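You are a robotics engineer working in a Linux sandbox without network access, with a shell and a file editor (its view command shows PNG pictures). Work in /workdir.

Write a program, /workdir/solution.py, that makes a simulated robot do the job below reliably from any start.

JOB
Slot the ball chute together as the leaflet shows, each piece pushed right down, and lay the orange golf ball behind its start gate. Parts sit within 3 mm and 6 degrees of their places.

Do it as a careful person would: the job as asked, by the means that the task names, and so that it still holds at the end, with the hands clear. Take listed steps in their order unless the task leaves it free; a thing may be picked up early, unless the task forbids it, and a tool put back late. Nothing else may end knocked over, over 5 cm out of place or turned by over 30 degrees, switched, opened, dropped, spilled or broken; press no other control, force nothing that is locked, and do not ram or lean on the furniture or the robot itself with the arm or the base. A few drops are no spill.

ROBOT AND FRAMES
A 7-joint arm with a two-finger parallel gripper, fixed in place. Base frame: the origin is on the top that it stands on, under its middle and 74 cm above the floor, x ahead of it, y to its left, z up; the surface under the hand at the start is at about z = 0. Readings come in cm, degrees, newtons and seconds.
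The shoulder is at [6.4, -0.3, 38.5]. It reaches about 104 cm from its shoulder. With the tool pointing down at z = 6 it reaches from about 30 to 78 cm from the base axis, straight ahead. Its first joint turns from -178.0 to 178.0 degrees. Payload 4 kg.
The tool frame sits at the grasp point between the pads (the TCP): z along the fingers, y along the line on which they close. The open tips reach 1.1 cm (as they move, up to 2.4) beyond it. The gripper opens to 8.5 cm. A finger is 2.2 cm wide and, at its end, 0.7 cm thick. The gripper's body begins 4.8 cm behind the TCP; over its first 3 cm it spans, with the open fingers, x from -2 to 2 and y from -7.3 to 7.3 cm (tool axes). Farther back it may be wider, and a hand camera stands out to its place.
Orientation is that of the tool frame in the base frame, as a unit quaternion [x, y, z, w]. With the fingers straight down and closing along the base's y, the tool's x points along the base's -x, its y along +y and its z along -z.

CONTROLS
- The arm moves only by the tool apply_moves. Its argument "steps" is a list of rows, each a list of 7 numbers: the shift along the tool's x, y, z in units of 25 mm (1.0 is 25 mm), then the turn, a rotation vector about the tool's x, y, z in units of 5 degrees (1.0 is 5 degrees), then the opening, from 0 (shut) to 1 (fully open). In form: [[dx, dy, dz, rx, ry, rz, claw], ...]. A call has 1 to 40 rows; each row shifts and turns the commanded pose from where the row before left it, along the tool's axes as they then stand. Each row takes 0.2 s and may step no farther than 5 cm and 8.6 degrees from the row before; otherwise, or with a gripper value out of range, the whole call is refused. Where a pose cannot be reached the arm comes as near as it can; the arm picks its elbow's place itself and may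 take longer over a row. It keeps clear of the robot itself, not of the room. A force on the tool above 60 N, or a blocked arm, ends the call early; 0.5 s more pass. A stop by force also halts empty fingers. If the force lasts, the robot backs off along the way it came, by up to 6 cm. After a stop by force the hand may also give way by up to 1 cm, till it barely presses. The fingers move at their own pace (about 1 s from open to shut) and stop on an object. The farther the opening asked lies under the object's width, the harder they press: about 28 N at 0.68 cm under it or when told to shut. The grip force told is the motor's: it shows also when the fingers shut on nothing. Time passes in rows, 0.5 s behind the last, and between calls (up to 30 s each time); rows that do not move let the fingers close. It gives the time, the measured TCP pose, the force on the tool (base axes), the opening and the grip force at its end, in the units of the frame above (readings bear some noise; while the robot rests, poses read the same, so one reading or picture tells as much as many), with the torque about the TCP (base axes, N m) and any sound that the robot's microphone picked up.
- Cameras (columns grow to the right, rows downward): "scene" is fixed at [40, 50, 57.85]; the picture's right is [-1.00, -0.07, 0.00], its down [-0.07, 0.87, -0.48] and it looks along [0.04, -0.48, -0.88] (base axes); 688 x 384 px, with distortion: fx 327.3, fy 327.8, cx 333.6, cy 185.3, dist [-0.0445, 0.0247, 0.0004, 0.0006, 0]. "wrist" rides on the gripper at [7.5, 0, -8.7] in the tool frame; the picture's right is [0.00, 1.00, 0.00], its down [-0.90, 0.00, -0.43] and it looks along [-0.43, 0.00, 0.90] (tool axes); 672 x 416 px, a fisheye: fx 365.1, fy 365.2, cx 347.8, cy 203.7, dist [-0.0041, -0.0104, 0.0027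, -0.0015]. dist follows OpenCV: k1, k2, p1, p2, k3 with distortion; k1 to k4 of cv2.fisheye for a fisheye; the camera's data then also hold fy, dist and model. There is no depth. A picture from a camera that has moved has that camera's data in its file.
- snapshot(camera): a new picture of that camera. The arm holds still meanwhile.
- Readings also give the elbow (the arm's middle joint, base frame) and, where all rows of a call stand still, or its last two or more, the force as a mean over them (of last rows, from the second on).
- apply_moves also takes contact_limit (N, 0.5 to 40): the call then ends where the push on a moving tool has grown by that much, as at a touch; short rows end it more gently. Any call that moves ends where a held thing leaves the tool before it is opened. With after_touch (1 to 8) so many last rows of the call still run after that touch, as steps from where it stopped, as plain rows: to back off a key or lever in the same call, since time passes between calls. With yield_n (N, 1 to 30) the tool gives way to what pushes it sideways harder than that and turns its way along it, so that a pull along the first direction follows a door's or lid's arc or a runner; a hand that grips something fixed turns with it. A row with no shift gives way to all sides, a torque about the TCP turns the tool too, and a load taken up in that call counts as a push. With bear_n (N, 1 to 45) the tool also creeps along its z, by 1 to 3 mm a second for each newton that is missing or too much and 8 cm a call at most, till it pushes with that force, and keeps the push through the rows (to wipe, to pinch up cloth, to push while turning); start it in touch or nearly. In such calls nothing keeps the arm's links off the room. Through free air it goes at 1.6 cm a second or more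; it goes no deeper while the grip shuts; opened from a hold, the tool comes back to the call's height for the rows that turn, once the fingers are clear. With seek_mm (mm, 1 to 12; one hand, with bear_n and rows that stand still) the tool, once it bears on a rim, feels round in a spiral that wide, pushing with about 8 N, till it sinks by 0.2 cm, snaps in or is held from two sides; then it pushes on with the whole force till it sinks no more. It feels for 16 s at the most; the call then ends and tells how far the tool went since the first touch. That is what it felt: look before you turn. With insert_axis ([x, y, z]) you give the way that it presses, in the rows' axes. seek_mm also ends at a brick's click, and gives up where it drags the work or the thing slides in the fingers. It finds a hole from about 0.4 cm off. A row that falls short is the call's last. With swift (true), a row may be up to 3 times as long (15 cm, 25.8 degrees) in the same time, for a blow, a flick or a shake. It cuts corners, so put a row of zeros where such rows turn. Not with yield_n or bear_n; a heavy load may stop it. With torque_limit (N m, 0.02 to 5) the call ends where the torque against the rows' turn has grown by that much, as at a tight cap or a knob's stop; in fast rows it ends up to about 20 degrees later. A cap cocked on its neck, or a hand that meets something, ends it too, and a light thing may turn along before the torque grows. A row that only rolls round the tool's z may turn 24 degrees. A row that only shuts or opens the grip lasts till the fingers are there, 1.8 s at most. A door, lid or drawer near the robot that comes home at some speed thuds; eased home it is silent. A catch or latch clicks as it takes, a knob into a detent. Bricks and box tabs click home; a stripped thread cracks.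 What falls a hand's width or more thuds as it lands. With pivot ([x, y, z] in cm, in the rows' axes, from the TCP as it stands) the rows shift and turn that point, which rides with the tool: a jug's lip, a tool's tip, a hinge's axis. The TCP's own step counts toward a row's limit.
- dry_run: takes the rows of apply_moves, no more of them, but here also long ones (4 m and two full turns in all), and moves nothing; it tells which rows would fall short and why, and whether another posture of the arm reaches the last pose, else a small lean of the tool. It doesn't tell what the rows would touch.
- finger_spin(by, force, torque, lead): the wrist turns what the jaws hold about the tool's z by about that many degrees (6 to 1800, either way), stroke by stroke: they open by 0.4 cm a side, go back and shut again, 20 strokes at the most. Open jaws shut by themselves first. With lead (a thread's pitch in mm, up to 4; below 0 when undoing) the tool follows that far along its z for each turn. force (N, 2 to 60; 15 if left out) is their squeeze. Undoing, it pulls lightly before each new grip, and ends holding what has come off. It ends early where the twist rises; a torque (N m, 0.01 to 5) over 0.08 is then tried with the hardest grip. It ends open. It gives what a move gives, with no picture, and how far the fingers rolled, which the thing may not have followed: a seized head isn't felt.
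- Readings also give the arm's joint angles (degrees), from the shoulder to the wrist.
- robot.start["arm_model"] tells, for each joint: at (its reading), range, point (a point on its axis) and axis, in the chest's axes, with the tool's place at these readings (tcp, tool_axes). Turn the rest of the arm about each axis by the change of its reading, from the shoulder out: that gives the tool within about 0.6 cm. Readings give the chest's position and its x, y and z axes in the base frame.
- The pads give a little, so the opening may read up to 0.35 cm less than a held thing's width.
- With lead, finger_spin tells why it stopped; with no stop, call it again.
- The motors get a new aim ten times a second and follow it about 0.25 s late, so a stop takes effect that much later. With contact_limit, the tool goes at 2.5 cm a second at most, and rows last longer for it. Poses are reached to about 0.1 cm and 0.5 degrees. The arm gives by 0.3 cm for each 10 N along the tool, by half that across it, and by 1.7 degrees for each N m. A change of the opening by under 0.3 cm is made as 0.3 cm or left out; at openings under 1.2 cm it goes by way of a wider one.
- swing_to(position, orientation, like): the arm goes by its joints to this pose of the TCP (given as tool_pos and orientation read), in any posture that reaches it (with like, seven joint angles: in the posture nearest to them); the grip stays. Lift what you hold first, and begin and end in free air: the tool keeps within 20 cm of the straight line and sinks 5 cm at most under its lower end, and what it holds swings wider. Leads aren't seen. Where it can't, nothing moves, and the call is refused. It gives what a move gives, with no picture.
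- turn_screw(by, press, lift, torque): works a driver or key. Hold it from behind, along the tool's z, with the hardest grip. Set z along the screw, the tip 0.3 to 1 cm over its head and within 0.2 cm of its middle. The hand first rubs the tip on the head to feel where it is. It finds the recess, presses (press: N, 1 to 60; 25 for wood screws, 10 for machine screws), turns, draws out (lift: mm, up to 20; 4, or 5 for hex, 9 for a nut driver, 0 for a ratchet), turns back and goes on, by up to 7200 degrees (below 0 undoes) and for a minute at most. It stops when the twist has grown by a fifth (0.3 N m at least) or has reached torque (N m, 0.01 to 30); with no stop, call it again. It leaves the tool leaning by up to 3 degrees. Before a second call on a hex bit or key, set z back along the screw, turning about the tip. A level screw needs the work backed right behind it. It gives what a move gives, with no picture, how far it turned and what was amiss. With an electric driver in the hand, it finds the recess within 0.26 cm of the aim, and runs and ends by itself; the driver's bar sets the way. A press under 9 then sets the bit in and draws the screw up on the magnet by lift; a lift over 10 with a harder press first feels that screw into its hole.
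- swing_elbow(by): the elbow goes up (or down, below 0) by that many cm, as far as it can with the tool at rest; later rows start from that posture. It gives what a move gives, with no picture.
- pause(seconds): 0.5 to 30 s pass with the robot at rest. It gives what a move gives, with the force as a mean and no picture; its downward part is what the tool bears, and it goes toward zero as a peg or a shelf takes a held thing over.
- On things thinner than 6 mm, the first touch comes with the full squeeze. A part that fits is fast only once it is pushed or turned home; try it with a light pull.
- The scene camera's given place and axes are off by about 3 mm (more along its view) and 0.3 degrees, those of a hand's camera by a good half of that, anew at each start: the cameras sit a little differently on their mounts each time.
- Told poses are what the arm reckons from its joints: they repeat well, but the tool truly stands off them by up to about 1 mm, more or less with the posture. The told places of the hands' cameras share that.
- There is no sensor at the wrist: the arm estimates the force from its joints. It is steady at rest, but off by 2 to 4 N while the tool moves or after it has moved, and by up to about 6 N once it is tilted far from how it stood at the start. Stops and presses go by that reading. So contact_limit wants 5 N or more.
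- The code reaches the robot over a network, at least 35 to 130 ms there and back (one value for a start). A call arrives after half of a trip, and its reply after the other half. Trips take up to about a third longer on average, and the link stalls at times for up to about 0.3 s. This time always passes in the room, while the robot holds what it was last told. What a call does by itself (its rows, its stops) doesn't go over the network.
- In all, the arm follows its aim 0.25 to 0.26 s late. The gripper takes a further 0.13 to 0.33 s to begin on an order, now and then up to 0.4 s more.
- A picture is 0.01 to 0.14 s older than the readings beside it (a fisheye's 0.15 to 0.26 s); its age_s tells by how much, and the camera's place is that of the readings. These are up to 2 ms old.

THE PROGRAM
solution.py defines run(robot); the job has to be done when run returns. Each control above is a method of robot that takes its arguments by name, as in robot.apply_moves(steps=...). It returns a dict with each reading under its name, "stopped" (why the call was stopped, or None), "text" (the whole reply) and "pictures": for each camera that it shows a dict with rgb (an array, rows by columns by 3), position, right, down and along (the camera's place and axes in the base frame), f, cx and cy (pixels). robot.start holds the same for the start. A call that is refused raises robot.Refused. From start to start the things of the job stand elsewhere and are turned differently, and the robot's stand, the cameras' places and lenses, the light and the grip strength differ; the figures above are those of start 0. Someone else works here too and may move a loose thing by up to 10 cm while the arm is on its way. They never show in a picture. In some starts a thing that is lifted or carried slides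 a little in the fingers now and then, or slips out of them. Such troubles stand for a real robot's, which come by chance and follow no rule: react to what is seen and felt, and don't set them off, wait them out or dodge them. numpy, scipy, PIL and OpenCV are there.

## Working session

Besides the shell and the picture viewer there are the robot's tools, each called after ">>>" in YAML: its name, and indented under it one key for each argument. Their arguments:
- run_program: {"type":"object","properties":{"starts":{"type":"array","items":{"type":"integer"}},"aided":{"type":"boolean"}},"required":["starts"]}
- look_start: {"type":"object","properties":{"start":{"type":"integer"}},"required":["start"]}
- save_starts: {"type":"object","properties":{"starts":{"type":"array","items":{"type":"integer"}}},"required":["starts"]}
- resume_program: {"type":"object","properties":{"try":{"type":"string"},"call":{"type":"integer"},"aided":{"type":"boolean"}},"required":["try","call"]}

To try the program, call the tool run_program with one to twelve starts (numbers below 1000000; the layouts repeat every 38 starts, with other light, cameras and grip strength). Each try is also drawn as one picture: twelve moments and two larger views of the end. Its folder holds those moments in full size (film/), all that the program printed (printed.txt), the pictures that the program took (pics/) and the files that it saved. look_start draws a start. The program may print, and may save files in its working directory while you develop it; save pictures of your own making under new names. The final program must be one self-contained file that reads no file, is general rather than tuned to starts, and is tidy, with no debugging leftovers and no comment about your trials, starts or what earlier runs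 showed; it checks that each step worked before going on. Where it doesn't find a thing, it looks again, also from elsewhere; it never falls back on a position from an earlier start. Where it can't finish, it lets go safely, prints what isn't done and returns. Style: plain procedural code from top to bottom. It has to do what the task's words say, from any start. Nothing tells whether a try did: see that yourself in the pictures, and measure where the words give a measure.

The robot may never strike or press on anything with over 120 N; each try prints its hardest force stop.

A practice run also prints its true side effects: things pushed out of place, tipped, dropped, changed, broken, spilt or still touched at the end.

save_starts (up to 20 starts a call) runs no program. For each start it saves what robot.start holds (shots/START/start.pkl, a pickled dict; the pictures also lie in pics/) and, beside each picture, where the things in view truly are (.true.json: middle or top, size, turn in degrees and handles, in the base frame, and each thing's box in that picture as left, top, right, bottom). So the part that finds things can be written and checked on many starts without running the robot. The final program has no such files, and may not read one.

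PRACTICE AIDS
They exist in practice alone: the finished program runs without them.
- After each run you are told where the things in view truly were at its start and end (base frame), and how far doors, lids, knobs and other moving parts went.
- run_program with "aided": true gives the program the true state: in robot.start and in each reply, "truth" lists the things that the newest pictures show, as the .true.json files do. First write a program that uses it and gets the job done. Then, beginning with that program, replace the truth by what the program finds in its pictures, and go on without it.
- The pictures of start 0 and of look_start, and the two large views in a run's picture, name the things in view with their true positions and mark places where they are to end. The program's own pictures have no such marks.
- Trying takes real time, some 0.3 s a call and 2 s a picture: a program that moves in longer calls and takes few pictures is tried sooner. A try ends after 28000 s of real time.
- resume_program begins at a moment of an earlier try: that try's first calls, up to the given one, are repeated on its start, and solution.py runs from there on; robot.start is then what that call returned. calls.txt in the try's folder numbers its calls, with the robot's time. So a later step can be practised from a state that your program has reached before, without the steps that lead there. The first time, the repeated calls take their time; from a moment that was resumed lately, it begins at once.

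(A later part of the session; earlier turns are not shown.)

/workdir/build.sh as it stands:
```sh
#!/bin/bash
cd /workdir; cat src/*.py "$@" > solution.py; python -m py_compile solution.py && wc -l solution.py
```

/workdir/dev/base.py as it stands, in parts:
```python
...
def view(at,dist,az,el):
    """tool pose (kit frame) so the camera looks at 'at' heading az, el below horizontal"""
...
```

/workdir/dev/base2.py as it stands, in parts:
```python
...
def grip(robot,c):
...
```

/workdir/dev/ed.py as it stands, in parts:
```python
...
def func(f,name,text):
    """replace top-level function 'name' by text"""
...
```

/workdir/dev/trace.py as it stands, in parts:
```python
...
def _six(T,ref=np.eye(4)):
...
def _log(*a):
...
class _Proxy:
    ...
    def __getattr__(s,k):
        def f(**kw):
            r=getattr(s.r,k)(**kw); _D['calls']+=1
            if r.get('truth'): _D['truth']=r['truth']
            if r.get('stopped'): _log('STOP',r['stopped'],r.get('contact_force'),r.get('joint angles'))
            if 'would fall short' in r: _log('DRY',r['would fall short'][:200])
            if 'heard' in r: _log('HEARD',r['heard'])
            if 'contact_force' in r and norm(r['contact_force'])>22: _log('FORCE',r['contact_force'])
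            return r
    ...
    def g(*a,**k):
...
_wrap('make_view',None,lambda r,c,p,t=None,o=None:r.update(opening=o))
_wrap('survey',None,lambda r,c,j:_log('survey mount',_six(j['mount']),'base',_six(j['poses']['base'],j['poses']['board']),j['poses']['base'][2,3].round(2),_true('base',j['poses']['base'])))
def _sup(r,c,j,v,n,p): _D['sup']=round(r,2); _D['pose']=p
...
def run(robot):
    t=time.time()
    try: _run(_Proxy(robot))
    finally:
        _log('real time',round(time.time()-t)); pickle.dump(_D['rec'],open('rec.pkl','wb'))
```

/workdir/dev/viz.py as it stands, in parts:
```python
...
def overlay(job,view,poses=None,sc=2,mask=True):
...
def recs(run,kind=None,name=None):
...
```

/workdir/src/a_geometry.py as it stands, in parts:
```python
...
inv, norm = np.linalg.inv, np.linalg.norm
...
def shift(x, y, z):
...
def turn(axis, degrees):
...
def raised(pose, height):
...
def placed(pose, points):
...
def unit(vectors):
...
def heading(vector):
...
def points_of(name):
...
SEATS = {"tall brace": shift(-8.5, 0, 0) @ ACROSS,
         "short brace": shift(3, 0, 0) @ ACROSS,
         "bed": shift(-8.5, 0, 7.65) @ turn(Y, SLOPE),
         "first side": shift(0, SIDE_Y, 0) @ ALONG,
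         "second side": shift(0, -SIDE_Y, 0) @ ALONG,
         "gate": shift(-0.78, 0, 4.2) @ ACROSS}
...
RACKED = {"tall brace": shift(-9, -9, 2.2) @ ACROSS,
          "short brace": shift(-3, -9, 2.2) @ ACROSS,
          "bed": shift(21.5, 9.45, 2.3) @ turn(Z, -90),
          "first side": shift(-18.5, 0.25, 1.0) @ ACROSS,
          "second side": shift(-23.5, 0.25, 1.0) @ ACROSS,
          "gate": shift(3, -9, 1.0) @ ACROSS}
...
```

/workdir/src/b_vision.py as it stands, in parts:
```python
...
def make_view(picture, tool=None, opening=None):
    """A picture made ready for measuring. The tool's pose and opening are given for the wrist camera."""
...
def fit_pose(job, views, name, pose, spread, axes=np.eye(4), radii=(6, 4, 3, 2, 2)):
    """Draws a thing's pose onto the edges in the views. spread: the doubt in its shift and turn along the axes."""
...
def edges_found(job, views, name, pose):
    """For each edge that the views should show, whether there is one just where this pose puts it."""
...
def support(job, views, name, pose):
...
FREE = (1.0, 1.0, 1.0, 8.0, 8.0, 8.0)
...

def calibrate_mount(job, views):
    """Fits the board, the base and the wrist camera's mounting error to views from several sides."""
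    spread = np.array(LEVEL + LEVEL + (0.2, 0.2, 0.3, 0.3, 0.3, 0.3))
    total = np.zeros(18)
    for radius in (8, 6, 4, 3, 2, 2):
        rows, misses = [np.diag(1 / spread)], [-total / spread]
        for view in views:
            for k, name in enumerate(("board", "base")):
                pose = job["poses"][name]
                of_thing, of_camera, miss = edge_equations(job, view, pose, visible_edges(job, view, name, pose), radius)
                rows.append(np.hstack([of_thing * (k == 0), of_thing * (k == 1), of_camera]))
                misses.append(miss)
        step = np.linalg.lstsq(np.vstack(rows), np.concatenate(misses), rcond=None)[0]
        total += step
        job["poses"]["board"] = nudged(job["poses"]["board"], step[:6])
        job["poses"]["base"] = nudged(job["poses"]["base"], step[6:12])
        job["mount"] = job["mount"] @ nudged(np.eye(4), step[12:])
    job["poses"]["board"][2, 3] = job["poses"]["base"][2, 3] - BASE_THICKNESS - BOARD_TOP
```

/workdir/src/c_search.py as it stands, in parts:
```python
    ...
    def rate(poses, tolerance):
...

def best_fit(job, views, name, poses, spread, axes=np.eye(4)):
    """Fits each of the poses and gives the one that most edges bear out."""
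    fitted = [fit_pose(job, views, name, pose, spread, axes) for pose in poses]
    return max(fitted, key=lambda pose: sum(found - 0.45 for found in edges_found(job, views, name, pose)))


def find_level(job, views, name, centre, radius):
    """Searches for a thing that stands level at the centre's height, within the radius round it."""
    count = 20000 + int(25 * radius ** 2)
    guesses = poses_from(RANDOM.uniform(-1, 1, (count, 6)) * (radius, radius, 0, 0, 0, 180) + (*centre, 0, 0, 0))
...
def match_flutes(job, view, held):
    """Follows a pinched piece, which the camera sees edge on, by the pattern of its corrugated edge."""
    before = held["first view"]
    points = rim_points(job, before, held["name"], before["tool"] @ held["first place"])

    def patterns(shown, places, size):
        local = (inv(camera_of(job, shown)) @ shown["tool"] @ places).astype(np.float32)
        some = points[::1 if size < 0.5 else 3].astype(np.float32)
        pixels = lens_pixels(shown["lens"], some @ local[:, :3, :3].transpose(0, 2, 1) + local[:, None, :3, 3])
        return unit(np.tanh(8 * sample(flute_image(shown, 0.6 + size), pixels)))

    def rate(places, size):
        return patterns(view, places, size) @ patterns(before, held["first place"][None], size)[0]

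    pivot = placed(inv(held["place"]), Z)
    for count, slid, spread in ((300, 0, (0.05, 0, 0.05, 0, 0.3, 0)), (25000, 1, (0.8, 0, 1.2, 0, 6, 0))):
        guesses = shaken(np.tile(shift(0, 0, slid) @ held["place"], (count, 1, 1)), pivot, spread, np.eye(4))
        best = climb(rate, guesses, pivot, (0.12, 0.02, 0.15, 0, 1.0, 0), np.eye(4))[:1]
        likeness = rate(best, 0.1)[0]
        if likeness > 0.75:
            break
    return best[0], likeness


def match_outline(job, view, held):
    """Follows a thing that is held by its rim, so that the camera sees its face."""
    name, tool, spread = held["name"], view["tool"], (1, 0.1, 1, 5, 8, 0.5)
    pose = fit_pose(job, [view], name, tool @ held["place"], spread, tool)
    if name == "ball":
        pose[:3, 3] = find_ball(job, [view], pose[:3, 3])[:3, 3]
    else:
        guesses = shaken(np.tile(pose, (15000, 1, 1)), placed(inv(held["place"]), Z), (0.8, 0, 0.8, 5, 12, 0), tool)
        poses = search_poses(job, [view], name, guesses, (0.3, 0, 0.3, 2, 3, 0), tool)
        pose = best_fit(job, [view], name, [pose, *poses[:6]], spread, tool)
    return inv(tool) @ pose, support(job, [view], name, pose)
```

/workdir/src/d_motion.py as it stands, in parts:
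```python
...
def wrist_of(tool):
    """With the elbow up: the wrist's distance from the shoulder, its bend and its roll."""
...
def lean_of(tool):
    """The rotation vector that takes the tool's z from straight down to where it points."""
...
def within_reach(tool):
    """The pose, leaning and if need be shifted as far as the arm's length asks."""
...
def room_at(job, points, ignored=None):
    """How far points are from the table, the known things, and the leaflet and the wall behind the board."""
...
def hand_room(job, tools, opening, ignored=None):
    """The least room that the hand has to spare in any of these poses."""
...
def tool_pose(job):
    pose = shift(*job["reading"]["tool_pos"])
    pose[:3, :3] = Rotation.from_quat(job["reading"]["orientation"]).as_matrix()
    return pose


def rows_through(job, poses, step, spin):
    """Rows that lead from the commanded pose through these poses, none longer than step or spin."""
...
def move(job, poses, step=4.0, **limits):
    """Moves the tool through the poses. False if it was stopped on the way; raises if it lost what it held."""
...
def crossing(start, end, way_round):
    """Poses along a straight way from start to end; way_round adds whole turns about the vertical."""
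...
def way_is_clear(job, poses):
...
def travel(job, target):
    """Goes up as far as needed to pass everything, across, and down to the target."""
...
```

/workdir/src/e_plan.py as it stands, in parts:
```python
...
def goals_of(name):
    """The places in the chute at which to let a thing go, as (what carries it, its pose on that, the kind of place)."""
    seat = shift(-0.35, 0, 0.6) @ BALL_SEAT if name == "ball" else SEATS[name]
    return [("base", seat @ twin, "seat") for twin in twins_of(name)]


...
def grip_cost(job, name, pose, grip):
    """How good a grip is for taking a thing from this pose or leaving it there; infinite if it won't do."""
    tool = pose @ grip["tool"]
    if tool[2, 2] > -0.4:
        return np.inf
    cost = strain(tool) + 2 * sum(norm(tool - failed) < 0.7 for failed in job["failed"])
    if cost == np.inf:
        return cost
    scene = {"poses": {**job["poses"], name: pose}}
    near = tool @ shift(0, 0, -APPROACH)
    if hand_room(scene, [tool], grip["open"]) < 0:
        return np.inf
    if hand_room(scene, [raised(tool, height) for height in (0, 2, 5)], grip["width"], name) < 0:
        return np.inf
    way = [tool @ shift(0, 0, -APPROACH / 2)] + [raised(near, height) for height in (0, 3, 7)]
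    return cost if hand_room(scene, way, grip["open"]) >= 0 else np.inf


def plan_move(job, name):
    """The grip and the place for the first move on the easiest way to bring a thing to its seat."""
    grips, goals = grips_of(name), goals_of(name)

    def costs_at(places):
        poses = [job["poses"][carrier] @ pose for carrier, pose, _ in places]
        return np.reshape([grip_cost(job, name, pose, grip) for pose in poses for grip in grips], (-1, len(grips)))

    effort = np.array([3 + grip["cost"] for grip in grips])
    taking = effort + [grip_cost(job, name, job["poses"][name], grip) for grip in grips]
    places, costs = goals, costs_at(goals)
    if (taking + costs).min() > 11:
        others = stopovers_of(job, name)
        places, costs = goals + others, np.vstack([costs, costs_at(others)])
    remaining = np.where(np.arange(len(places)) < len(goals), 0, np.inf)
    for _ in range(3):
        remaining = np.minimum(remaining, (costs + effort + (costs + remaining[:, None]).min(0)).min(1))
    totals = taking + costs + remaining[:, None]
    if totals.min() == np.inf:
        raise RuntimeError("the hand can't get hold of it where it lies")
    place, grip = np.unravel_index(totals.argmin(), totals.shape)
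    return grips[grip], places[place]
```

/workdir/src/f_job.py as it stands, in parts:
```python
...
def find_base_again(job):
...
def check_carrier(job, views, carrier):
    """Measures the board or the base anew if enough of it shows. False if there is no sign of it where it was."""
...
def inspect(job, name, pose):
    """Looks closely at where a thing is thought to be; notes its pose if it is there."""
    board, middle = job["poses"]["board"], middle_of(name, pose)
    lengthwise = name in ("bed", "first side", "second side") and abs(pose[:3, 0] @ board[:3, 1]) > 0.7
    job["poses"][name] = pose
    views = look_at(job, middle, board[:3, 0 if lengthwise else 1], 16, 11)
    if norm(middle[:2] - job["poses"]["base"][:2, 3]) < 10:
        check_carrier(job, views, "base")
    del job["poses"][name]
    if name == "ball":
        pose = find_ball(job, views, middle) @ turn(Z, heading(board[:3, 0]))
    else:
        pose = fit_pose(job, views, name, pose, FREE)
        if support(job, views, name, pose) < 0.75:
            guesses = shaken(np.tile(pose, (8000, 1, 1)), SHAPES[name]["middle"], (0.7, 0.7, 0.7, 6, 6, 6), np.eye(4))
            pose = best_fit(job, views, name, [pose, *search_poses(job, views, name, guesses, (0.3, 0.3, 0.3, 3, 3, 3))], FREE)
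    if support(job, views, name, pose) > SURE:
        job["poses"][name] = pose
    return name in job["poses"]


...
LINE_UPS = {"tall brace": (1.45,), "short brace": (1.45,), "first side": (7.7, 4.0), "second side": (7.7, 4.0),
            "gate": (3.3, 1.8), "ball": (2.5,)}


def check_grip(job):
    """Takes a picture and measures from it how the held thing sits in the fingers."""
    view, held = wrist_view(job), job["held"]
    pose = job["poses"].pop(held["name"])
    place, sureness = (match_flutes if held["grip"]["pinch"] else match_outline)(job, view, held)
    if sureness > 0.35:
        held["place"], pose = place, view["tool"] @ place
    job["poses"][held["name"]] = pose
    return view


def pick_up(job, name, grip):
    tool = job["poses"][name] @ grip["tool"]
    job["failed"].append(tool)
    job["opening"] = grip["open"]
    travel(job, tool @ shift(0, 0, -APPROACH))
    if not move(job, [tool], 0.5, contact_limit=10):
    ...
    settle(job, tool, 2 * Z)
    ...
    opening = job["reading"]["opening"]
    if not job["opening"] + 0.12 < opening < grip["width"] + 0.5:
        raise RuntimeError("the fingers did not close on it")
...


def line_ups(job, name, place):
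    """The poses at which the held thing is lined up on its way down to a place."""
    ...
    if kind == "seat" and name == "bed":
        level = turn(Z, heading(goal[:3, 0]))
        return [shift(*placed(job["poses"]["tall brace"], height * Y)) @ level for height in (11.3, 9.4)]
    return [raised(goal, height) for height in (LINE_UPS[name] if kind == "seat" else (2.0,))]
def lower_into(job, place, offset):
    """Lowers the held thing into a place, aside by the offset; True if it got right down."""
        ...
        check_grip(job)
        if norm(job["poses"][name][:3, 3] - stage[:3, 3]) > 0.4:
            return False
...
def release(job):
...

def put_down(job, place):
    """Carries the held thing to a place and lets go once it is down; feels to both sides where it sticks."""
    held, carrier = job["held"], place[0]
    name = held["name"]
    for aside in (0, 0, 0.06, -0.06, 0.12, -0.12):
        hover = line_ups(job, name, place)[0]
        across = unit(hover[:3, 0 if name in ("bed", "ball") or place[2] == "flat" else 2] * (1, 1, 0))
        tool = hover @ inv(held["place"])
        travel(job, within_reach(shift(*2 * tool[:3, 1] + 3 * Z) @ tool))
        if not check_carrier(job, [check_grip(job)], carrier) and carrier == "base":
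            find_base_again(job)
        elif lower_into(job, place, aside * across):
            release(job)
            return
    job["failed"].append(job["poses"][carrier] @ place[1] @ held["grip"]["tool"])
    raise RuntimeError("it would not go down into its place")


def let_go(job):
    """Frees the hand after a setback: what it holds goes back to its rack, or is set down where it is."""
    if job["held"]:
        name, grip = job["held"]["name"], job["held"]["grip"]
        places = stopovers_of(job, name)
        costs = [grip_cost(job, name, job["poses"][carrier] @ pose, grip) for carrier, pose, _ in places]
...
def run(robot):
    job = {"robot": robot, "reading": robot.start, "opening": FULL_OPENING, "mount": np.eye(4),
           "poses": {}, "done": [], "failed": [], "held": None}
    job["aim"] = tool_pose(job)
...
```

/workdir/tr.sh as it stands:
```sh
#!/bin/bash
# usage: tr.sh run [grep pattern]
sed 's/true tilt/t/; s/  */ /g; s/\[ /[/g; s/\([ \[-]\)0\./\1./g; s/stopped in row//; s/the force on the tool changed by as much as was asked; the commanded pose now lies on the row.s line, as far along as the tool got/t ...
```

View /tmp/m.png

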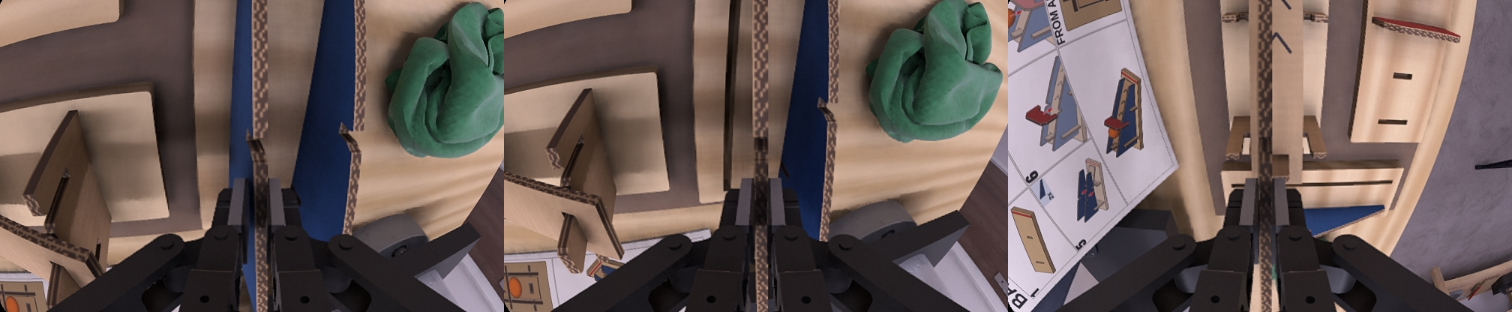

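```bash
cd /workdir && cat > t5.py <<'E'
from dev.viz import *
r=recs('017_start48','inspect','first side')[0]; job=r[3]; n=r[2]; job['poses'].pop(n); V=[make_view(*v) for v in r[4]]
p=fit_pose(job,V,n,r[5],FREE); print(six(p,r[5]),support(job,V,n,p),support(job,V,n,r[5]),len(edges_found(job,V,n,p)),len(edges_found(job,V,n,r[6])))
rows=[np.hstack([overlay(job,v,{n:q},1.0,False)[:,100:600] for v in V]) for q in (p,r[6])]
cv2.imwrite('/tmp/m.png',np.vstack(rows)[...,::-1])
E
python t5.py; grep -h "inspect.*side" runs/01[57]*/trace.txt | grep -v SEAT | awk '{$1=$1};1' | cut -d' ' -f4-16 | sed 's/ERR.*//; s/True//;s/moved//;s/ side//'
```

```text
[ 0.17  0.23  0.19 -4.04  1.23 -0.16] 0.44242424242424244 0.15757575757575756 165 131
first  0.93  [ 0.02 0.16 0.09 -0.27 0.09 -0.25] 
second  0.96  [ 0.03 0.16 0.06 -0.07 0.03 -0.35] 
first  0.82  [ 0.29 0.19 -0.05 -0.56 0.24 -0.04] 
second  0.88  [ 0.28 0.13 -0.04 -0.32 0.13 -0.13] 
first  0.82  [-0.24 0.12 0.16 -0.65 0.25 -0.00] 
second  0.77  [-0.25 0.13 0.16 -0.58 0.23 0.01] 
first  0.81  [-0.21 0.02 0.13 -0.39 0.35 -0.10] 
second  0.91  [-0.20 0.09 0.14 -0.54 0.44 -0.01] 
first  0.83  [0.23 0.04 0.16 0.03 0.22 0.22] 
second  0.81  [ 0.19 -0.01 0.14 0.40 0.21 0.43] 
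first  0.92  [-0.08 -0.09 0.14 -0.42 0.23 -0.14] 
second  0.98  [-0.10 -0.08 0.13 -0.35 0.25 -0.13] 
first  0.93  [ 0.18 0.06 -0.02 -0.38 0.10 -0.39] 
second  0.93  [ 0.18 0.03 -0.04 -0.05 -0.07 -0.39] 
first  0.93  [ 0.16 0.37 0.12 -0.32 -0.03 -0.18] 
second  0.97  [ 0.12 0.34 0.11 -0.14 -0.06 -0.27] 
first  0.91  [ 0.15 0.03 0.04 -0.38 0.42 -0.15] 
second  0.97  [ 0.16 0.02 0.05 -0.32 0.46 -0.07] 
first  0.85  [-0.13 -0.06 0.05 -0.31 0.29 0.18] 
second  0.93  [-0.15 -0.07 0.06 -0.17 0.29 0.20] 
first  0.81  [-0.04 -0.06 0.06 -0.20 0.53 -0.09] 
second  0.85  [-0.05 -0.08 0.09 -0.44 0.44 -0.11] 
first  0.84  [ 0.22 0.71 2.08 -16.56 6.02 -0.13] 
second  0.97  [ 0.21 0.39 0.40 -0.43 0.13 -0.21] 
first  0.92  [-0.30 -0.08 0.24 -0.56 0.26 -0.00] 
second  0.94  [-0.30 -0.07 0.21 -0.37 0.27 -0.01] 
first  0.82  [ 0.18 0.15 -0.01 -0.45 0.42 -0.05] 
second  0.92  [ 0.19 0.12 -0.00 -0.29 0.38 -0.08] 
first  0.73  [-0.38 0.05 -0.12 -0.07 0.40 -0.10] 
second  0.79  [-0.35 0.10 -0.12 -0.24 0.32 -0.18] 
```

View /tmp/m.png

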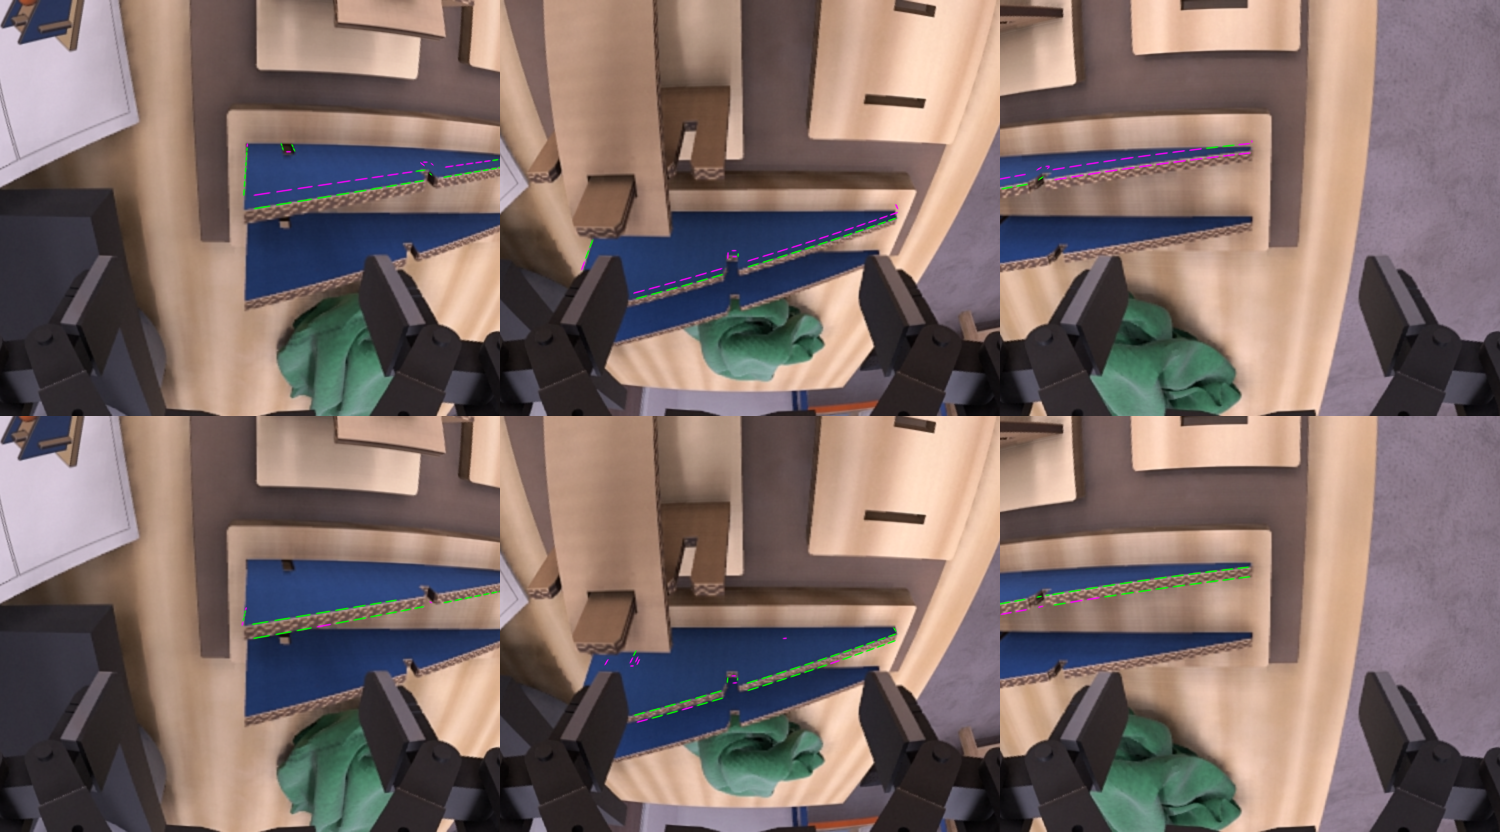

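```bash
cd /workdir && for d in runs/017_*; do ./tr.sh ${d#runs/} 'survey' 150 | sed "s/^.*survey/${d#runs/017_start}/"; done; ./tr.sh 017_start48 'inspect|carrier' 170 | head -9; ./tr.sh 017_start43 'inspect' 170 | head -3
```

```text
40 mount [.17 -.11 -.14 .00 .03 -.11] base [.01 5.48 2.40 .00 -.00 -.02] 2.36 ERR [.06 .09 -.04] t 0 yaw 90.0
41 mount [.03 -.09 .21 -.15 .17 -.13] base [.02 5.49 2.40 .00 -.00 .01] 2.33 ERR [.02 -.05 -.07] t 0 yaw 90.0
42 mount [.01 -.11 .04 .07 -.00 -.08] base [.04 5.49 2.40 .00 -.01 -.01] 2.28 ERR [-.04 .04 -.12] t 0 yaw 45.0
43 mount [.11 .00 -.36 .07 -.06 .11] base [.01 5.48 2.40 .00 -.00 -.01] 2.34 ERR [.16 .21 -.06] t 0 yaw 45.0
44 mount [-.20 -.11 -.00 -.09 .35 -.18] base [.02 5.49 2.40 .00 -.00 -.02] 2.33 ERR [-.02 -.05 -.07] t 0 yaw 45.0
45 mount [.04 -.04 .10 -.15 .04 -.11] base [.03 5.50 2.40 .01 -.00 -.00] 2.31 ERR [.06 -.20 -.09] t 0 yaw 45.0
46 mount [-.03 .12 .17 .13 .22 -.32] base [.02 5.50 2.40 .00 -.01 -.02] 2.35 ERR [.01 -.02 -.05] t 0 yaw 90.0
47 mount [.12 -.07 .16 -.15 .17 .00] base [.01 5.50 2.40 .00 -.00 .03] 2.31 ERR [.15 -.05 -.09] t 0 yaw 90.0
48 mount [.23 -.05 -.30 -.04 .04 .15] base [.02 5.50 2.40 .00 -.00 .00] 2.31 ERR [.07 .03 -.09] t 0 yaw 90.0
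51 mount [.09 .10 .28 -.04 .08 .06] base [.02 5.49 2.40 .00 -.00 -.01] 2.18 ERR [-.16 .02 -.22] t 0 yaw 45.0
52 mount [-.05 -.11 -.24 -.14 .02 -.30] base [.01 5.48 2.40 .00 -.00 .07] 2.35 ERR [.09 -.01 -.05] t 0 yaw 90.0
54 mount [-.05 .08 .11 -.36 -.04 -.26] base [.02 5.49 2.40 .01 -.01 .00] 2.3 ERR [-.11 -.06 -.10] t 0 yaw 90.0
 33 43 inspect tall brace True .88 moved [.12 .37 .29 .05 .00 -.06] ERR [.06 .04 -.03] t 0 yaw -180.0
 52 64 carrier base True .88 [-.02 -.00 -.00 -.00 .00 .00] ERR [.05 .03 -.09] t 0 yaw 90.0
 80 92 inspect tall brace True .83 moved [.06 -.10 -.03 .02 .15 .57] SEAT [-.01 -.02 -.08] [-.24 -.02 .18] ERR [.03 .01 -.12] t 0 yaw -180.0
 92 102 inspect short brace True .89 moved [.16 .24 .29 -.13 -.39 -.41] ERR [.06 .00 -.24] t 0 yaw -180.0
110 123 carrier base True .89 [-.03 .01 -.00 .00 .00 -.00] ERR [.02 .04 -.10] t 0 yaw 90.0
138 151 inspect short brace True .85 moved [.00 .03 -.05 .35 -.19 .50] SEAT [.01 .03 -.10] [-.03 -.12 -.36] ERR [.09 .07 -.24] t 0 yaw 180.0
150 163 inspect bed True .97 moved [.20 -.24 .37 -.21 -.03 -.13] ERR [.07 .03 -.07] t 0 yaw .0
169 190 carrier base True 1.0 [.00 .00 -.00 -.00 .00 -.00] ERR [.08 .04 -.10] t 0 yaw 90.0
199 224 inspect bed True .93 moved [.03 .03 -.12 .20 .08 .16] SEAT [.01 .03 -.00] [.38 -.19 -.20] ERR [.05 .06 -.08] t 20 yaw 90.0
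 32 43 inspect tall brace True .86 moved [.23 .39 .15 .10 -.18 -.12] ERR [.14 .17 -.07] t 0 yaw 135.0
 74 87 inspect tall brace True .83 moved [-.01 -.03 .01 .22 .14 .01] SEAT [-.01 .00 -.08] [.01 -.28 -.09] ERR [.11 .16 -.10] t 0 yaw 135.0
 86 98 inspect short brace True .86 moved [.27 .28 .14 .20 -.45 -.21] ERR [.07 .17 -.26] t 0 yaw 135.0
```

```bash
cd /workdir && cat > t5.py <<'E'
from dev.ed import *
# survey
sub('f_job','''    calibrate_mount(job, views)
''','''    calibrate_mount(job, views)
    job["bias"] = reading_bias(views)
    job["aim"] = shift(*job["bias"]) @ job["aim"]
    job["poses"].update({name: job["poses"]["board"] @ pose for name, pose in RACKED.items()})
''')
sub('f_job','''"mount": np.eye(4),
''','''"mount": np.eye(4), "bias": np.zeros(3),
''')
sub('d_motion','pose = shift(*job["reading"]["tool_pos"])','pose = shift(*job["bias"] + job["reading"]["tool_pos"])')
open('src/b_vision.py','a').write('''
def reading_bias(views):
    """The steady gap between the tool's told place and the place that the wrist camera's data imply."""
    rows = [np.hstack([view["tool"][:3, :3], np.eye(3)]) for view in views] + [0.1 * np.eye(6)[3:]]
    gaps = [view["camera"][:3, 3] - view["tool"][:3, 3] for view in views] + [np.zeros(3)]
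    return np.linalg.lstsq(np.vstack(rows), np.concatenate(gaps), rcond=None)[0][3:]


''')
sub('b_vision','''BOARD_TOP



def reading''','''BOARD_TOP


def reading''') if 'BOARD_TOP\n\n\n\ndef reading' in open('src/b_vision.py').read() else None
func('c_search','best_fit','''
def best_fit(job, views, name, poses, spread, axes=np.eye(4)):
    """Fits each of the poses and gives the one that most edges bear out; a piece can't lie within another thing."""
    def merit(pose):
        sunk = -room_at(job, placed(pose, points_of(name)), name) if name in SEATS else 0
        return sum(found - 0.45 for found in edges_found(job, views, name, pose)) - 400 * np.clip(sunk - 0.2, 0, 0.5).mean()

    return max((fit_pose(job, views, name, pose, spread, axes) for pose in poses), key=merit)
''')
sub('c_search','[4:-4]]','[8:-8]]')
sub('c_search','''            break
    return best[0], likeness''','''            break
    unmoved = rate(held["place"][None], 0.1)[0] > likeness - 0.08
    return held["place"] if unmoved else best[0], likeness''')
sub('c_search','''        pose = best_fit(job, [view], name, [pose, *poses[:6]], spread, tool)
''','''        pose = best_fit(job, [view], name, [pose, *poses[:6]], spread, tool)
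        pose = best_fit(job, [view], name, [pose @ shift(x, 0, 0) for x in (0, 0.45, -0.45)], spread, tool)
''')
sub('f_job','''        pose = fit_pose(job, views, name, pose, FREE)
        if support(job, views, name, pose) < 0.75:''','''        pose = best_fit(job, views, name, [pose @ shift(0, 0, z) for z in (0, 0.35, -0.35)], FREE)
        if support(job, views, name, pose) < 0.7:''')
sub('f_job','''    pose = job["poses"].pop(held["name"])
''','''    view["tool"] = view["camera"] @ inv(held["first view"]["camera"]) @ held["first view"]["tool"]
    pose = job["poses"].pop(held["name"])
''')
sub('f_job','< opening < grip["width"] + 0.5:','< opening < grip["width"] + (0.25 if grip["pinch"] else 0.5):')
sub('f_job','''        level = turn(Z, heading(goal[:3, 0]))
        return [shift(*placed(job["poses"]["tall brace"], height * Y)) @ level for height in (11.3, 9.4)]''','''        brace = job["poses"]["base"] @ SEATS["tall brace"]
        if norm(placed(brace, 10 * Y) - placed(job["poses"]["tall brace"], 10 * Y)) > 0.25:
            brace = job["poses"]["tall brace"]
        return [shift(*placed(brace, height * Y)) @ turn(Z, heading(goal[:3, 0])) for height in (11.3, 10.0)]''')
sub('f_job','''        if norm(job["poses"][name][:3, 3] - stage[:3, 3]) > 0.4:''','''        if job["poses"][name][2, 3] - stage[2, 3] > 0.3:''')
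func('f_job','put_down','''
def put_down(job, place):
    """Carries the held thing to a place and lets go once it is down; feels round a little where it sticks."""
    held, (carrier, pose, kind) = job["held"], place
    name = held["name"]
    for across, along in FEELING:
        hover = line_ups(job, name, place)[0]
        through = unit(hover[:3, 0 if name in ("bed", "ball") or kind == "flat" else 2] * (1, 1, 0))
        tool = hover @ inv(held["place"])
        if wrist_of(tool)[1] < 12:
            break
        travel(job, within_reach(shift(*2 * tool[:3, 1] + 3 * Z) @ tool))
        if not check_carrier(job, [check_grip(job)], carrier) and carrier == "base":
            find_base_again(job)
        elif lower_into(job, place, across * (2 if name == "bed" else 1) * through + along * np.cross(Z, through)):
            release(job)
            return
    job["failed"].append(job["poses"][carrier] @ pose @ held["grip"]["tool"])
    raise RuntimeError("it would not go down into its place")
''')
sub('f_job','''"ball": (2.5,)}
''','''"ball": (2.5,)}

# The tries at one place: how far the aim is shifted across the slot and along it.
FEELING = [(0, 0), (0, 0), (0.07, 0.15), (-0.07, -0.15), (0.07, -0.15), (-0.07, 0.15), (0.14, 0), (-0.14, 0)]
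''')
sub('f_job','''        name, grip = job["held"]["name"], job["held"]["grip"]
''','''        name, grip = job["held"]["name"], {**job["held"]["grip"], "tool": inv(job["held"]["place"])}
''')
sub('e_plan','shift(-0.35, 0, 0.6)','shift(-0.35, 0, 0.85)')
sub('e_plan','''    if hand_room(scene, [tool], grip["open"]) < 0:''','''    if hand_room(scene, [tool], grip["open"]) < (0.35 if name == "ball" else 0):''')
E
python t5.py; tail -c 700 src/b_vision.py | head -8; cat > t5.py <<'E'
from dev.viz import *
for d in sorted(glob.glob('runs/01[57]_*')):
    R=recs(d[5:],'plan','ball')
    if not R: continue
    job=R[0][3]; g,p=plan_move(job,'ball'); t=job['poses']['base']@p[1]@g['tool']
    print(d[-2:],lean_of(job['poses']['ball']@g['tool']),lean_of(p[1]@g['tool']),(p[1]@g['tool'])[:3,1],round(hand_room(job,[t],g['open'],'ball'),2),round(hand_room(job,[t],4.3,'ball'),2),np.array(wrist_of(t)))
for r in recs('017_start47','match','bed')[2:6]:
    job=r[3]; v=make_view(*r[4][0]); p,s=match_outline(job,v,r[5]); print(s,six(p,r[5]['first place']))
E
python t5.py
```

```text
["poses"]["board"] = nudged(job["poses"]["board"], step[:6])
        job["poses"]["base"] = nudged(job["poses"]["base"], step[6:12])
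        job["mount"] = job["mount"] @ nudged(np.eye(4), step[12:])
    job["poses"]["board"][2, 3] = job["poses"]["base"][2, 3] - BASE_THICKNESS - BOARD_TOP


def reading_bias(views):
    """The steady gap between the tool's told place and the place that the wrist camera's data imply."""
11 [-0.00 -0.00  0.00] [-0.00  0.00  0.00] [-0.00 -1.00  0.00] 0.41 0.21 [51.65 41.52 22.30]
12 [-0.00 -0.00  0.00] [-0.00  0.00  0.00] [-0.00 -1.00  0.00] 0.43 0.25 [45.32 33.29 18.85]
25 [  0.03 -20.00   0.00] [-0.00 -0.00  0.00] [-0.00 -1.00  0.00] 0.41 0.21 [55.92 47.30 17.18]
40 [-0.00 -0.00  0.00] [-0.00  0.00  0.00] [-0.00 -1.00  0.00] 0.42 0.2 [47.13 35.59 24.77]
41 [-0.00 -0.00  0.00] [-0.00  0.00  0.00] [-0.00 -1.00  0.00] 0.42 0.25 [45.22 33.14 19.03]
42 [-0.00 -0.00  0.00] [-0.00  0.00  0.00] [-0.00 -1.00  0.00] 0.36 0.16 [46.48 34.68 20.67]
43 [  0.07 -20.00   0.00] [-0.00 -0.00  0.00] [-0.00 -1.00  0.00] 0.37 0.16 [55.99 47.43 16.98]
44 [-0.00 -0.00  0.00] [-0.00  0.00  0.00] [-0.00 -1.00  0.00] 0.42 0.21 [46.53 34.79 20.85]
45 [-0.00 -0.00  0.00] [-0.00  0.00  0.00] [-0.00 -1.00  0.00] 0.5 0.31 [46.69 34.97 20.92]
46 [-0.00 -0.00  0.00] [-0.00  0.00  0.00] [-0.00 -1.00  0.00] 0.41 0.21 [49.89 39.14 17.13]
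48 [-0.00 -0.00  0.00] [-0.00  0.00  0.00] [-0.00 -1.00  0.00] 0.36 0.16 [42.48 29.69 27.80]
51 [-0.00  0.00  0.00] [-0.00  0.00  0.00] [-0.00 -1.00  0.00] 0.39 0.16 [46.36 34.40 20.65]
52 [-0.00 -0.00  0.00] [-0.00  0.00  0.00] [-0.00 -1.00  0.00] 0.46 0.26 [54.65 45.55 15.72]
54 [-0.00 -0.00  0.00] [-0.00  0.00  0.00] [-0.00 -1.00  0.00] 0.47 0.28 [42.30 29.46 28.08]
0.9736842105263158 [ 0.29 -0.16  1.48  1.19 12.09  0.74]
0.972972972972973 [ 0.25 -0.12  1.48  1.31 12.03  0.74]
0.9574468085106383 [ 0.71 -0.27  2.78  1.60 23.77  1.57]
0.9782608695652174 [ 0.68 -0.29  2.81  1.60 23.83  1.56]
```

```bash
cd /workdir && cat > t6.py <<'E'
from dev.ed import *
sub('e_plan','''grip["open"]) < (0.35 if name == "ball" else 0):''','''grip["open"]) < 0:''')
sub('e_plan','''    if hand_room(scene, [raised(tool, height) for height in (0, 2, 5)], grip["width"], name) < 0:''','''    spare = 0.42 if name == "ball" else 0
    if hand_room(scene, [raised(tool, height) for height in (0, 2, 5)], grip["width"], name) < spare:''')
func('d_motion','travel','''
def mend_posture(job):
    """Brings the elbow back up and the wrist the usual way round, high in the air, if the arm has wound itself up."""
    joints = job["reading"]["joint angles"]
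    if joints[5] < 0 or abs(joints[4]) > 100 or abs(joints[2]) > 70:
        x, y, z = job["aim"][:3, 3]
        high = within_reach(raised(job["aim"], max(0, 34 - z)))
        _, bend, roll = wrist_of(high)
        if move(job, [high], 2):
            with contextlib.suppress(job["robot"].Refused):
                job["reading"] = job["robot"].swing_to(position=job["reading"]["tool_pos"], orientation=job["reading"]["orientation"],
                                                       like=[heading((x, y)), 30, 0, 80, 0, bend, roll])
                job["aim"] = tool_pose(job)


def travel(job, target):
    """Goes up as far as needed to pass everything, across, and down to the target."""
    mend_posture(job)
    start = job["aim"]

    def over(height, way_round):
        return crossing(raised(start, height - start[2, 3]), raised(target, height - target[2, 3]), way_round)

    def worst_roll(way_round):
        rolls = [job["reading"]["joint angles"][6]] + [wrist_of(pose)[2] for pose in over(20, way_round)]
        return abs(np.unwrap(rolls, period=360)[-1])

    lowest = max(start[2, 3], target[2, 3])
    for way_round in sorted((0, -1, 1), key=worst_roll)[:2]:
        for height in np.arange(lowest, max(lowest + 1, 45), 2):
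            way = over(height, way_round)
            if way_is_clear(job, way):
                break
        rows = rows_through(job, way[::1 + len(way) // 12] + [way[-1], target], 100, 180)
        if "would fall short" not in job["robot"].dry_run(steps=rows):
            if not move(job, way + [target]):
                raise RuntimeError("the arm was stopped on its way")
            return
    raise RuntimeError("the arm can't get there")
''')
s=open('dev/trace.py').read()
s=s.replace("            if r.get('truth')","            if 'joint angles' in r: _D.setdefault('J',[]).append(r['joint angles'])\n            if k=='swing_to': _log('SWING',_D['J'][-2],_D['J'][-1])\n            if r.get('truth')")
s=s.replace("_log('real time',round(time.time()-t))","_log('real time',round(time.time()-t),np.min(_D['J'],0)[[2,4,5,6]].round().astype(int),np.max(_D['J'],0)[[2,4,5,6]].round().astype(int))")
s=s.replace("_six(j['mount']),'base'","_six(j['mount']),'bias',j['bias'],'base'")
open('dev/trace.py','w').write(s)
E
python t6.py; python t5.py | head -14 | cut -c1-110; grep -n "def travel" -A3 src/d_motion.py | head; tail -5 src/d_motion.py
```

```text
11 [-0.00 -0.00  0.00] [-0.00 20.00  0.00] [-0.00 -1.00  0.00] 0.72 0.5 [61.86 73.89 15.56]
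12 [-0.00 -0.00  0.00] [-0.00 20.00  0.00] [-0.00 -1.00  0.00] 0.65 0.53 [55.70 64.49 11.83]
25 [20.00  0.03  0.00] [-0.00 20.00  0.00] [-0.00 -1.00  0.00] 0.65 0.53 [66.42 82.74 12.90]
40 [-0.00 -0.00  0.00] [-0.00 20.00  0.00] [-0.00 -1.00  0.00] 0.73 0.52 [57.17 66.25 15.99]
41 [-0.00 -0.00  0.00] [-0.00 20.00  0.00] [-0.00 -1.00  0.00] 0.69 0.53 [55.60 64.30 11.91]
42 [-0.00 -0.00  0.00] [-0.00 20.00  0.00] [-0.00 -1.00  0.00] 0.68 0.47 [56.78 65.89 13.22]
43 [20.00  0.07  0.00] [-0.00 20.00  0.00] [-0.00 -1.00  0.00] 0.69 0.48 [66.50 82.94 12.77]
44 [-0.00 -0.00  0.00] [-0.00 20.00  0.00] [-0.00 -1.00  0.00] 0.73 0.54 [56.81 65.96 13.35]
45 [-0.00 -0.00  0.00] [-0.00 20.00  0.00] [-0.00 -1.00  0.00] 0.71 0.54 [56.97 66.17 13.43]
46 [-0.00 -0.00  0.00] [-0.00 20.00  0.00] [-0.00 -1.00  0.00] 0.7 0.53 [60.38 71.73 11.64]
48 [-0.00 -0.00  0.00] [-0.00 20.00  0.00] [-0.00 -1.00  0.00] 0.68 0.47 [52.31 59.07 16.44]
51 [-0.00  0.00  0.00] [-0.00 20.00  0.00] [-0.00 -1.00  0.00] 0.7 0.48 [56.66 65.61 13.17]
52 [-0.00 -0.00  0.00] [-0.00 20.00  0.00] [-0.00 -1.00  0.00] 0.73 0.58 [65.21 80.40 11.56]
54 [-0.00 -0.00  0.00] [-0.00 20.00  0.00] [-0.00 -1.00  0.00] 0.56 0.53 [52.11 58.77 16.54]
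148:def travel(job, target):
149-    """Goes up as far as needed to pass everything, across, and down to the target."""
150-    mend_posture(job)
151-    start = job["aim"]
                raise RuntimeError("the arm was stopped on its way")
            return
    raise RuntimeError("the arm can't get there")
```

```bash
cd /workdir && cat > dev/drop.py <<'E'


# ================= development: let pieces fall on purpose to practise the recovery
_move=move; _DR={}
def move(job,poses,step=4.0,**limits):
    if not _DR:
        g=_DR['g']=np.random.default_rng(int(job['robot'].start['pictures']['scene']['rgb'].sum())); _DR['todo']=set(g.choice(_CHOICE,_COUNT,replace=False))
    h=job['held']
    if h and h['name'] in _DR['todo'] and step==4.0 and len(poses)>2:
        _DR['todo'].discard(h['name']); rows=rows_through(job,poses,step,8.0); k=int(_DR['g'].integers(1,len(rows)+1))
        _log('DROP',h['name'],k,'of',len(rows))
        rows=rows[:k]; rows[-1][6]=min(1,(h['grip']['width']+.7)/8.53)
        for i in range(0,k,40): job['robot'].apply_moves(steps=rows[i:i+40])
        job['robot'].apply_moves(steps=[[0]*6+rows[-1][6:]]*2)
        job['reading']=job['robot'].apply_moves(steps=[[0]*6+[job['opening']/8.53]]*2); job['aim']=tool_pose(job)
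        _log('opening',job['reading']['opening'],h['least opening'])
        return _move(job,[job['aim']])
    return _move(job,poses,step,**limits)
_CHOICE,_COUNT=[*SEATS,'ball'],1
E
cat > t6.py <<'E'
from dev.ed import *
sub('e_plan','raise RuntimeError("the hand can\'t get hold of it where it lies")','raise LookupError(f"the hand can\'t get hold of the {name} where it lies")')
E
python t6.py; ./build.sh dev/trace.py dev/drop.py
```

```text
1371 solution.py
```

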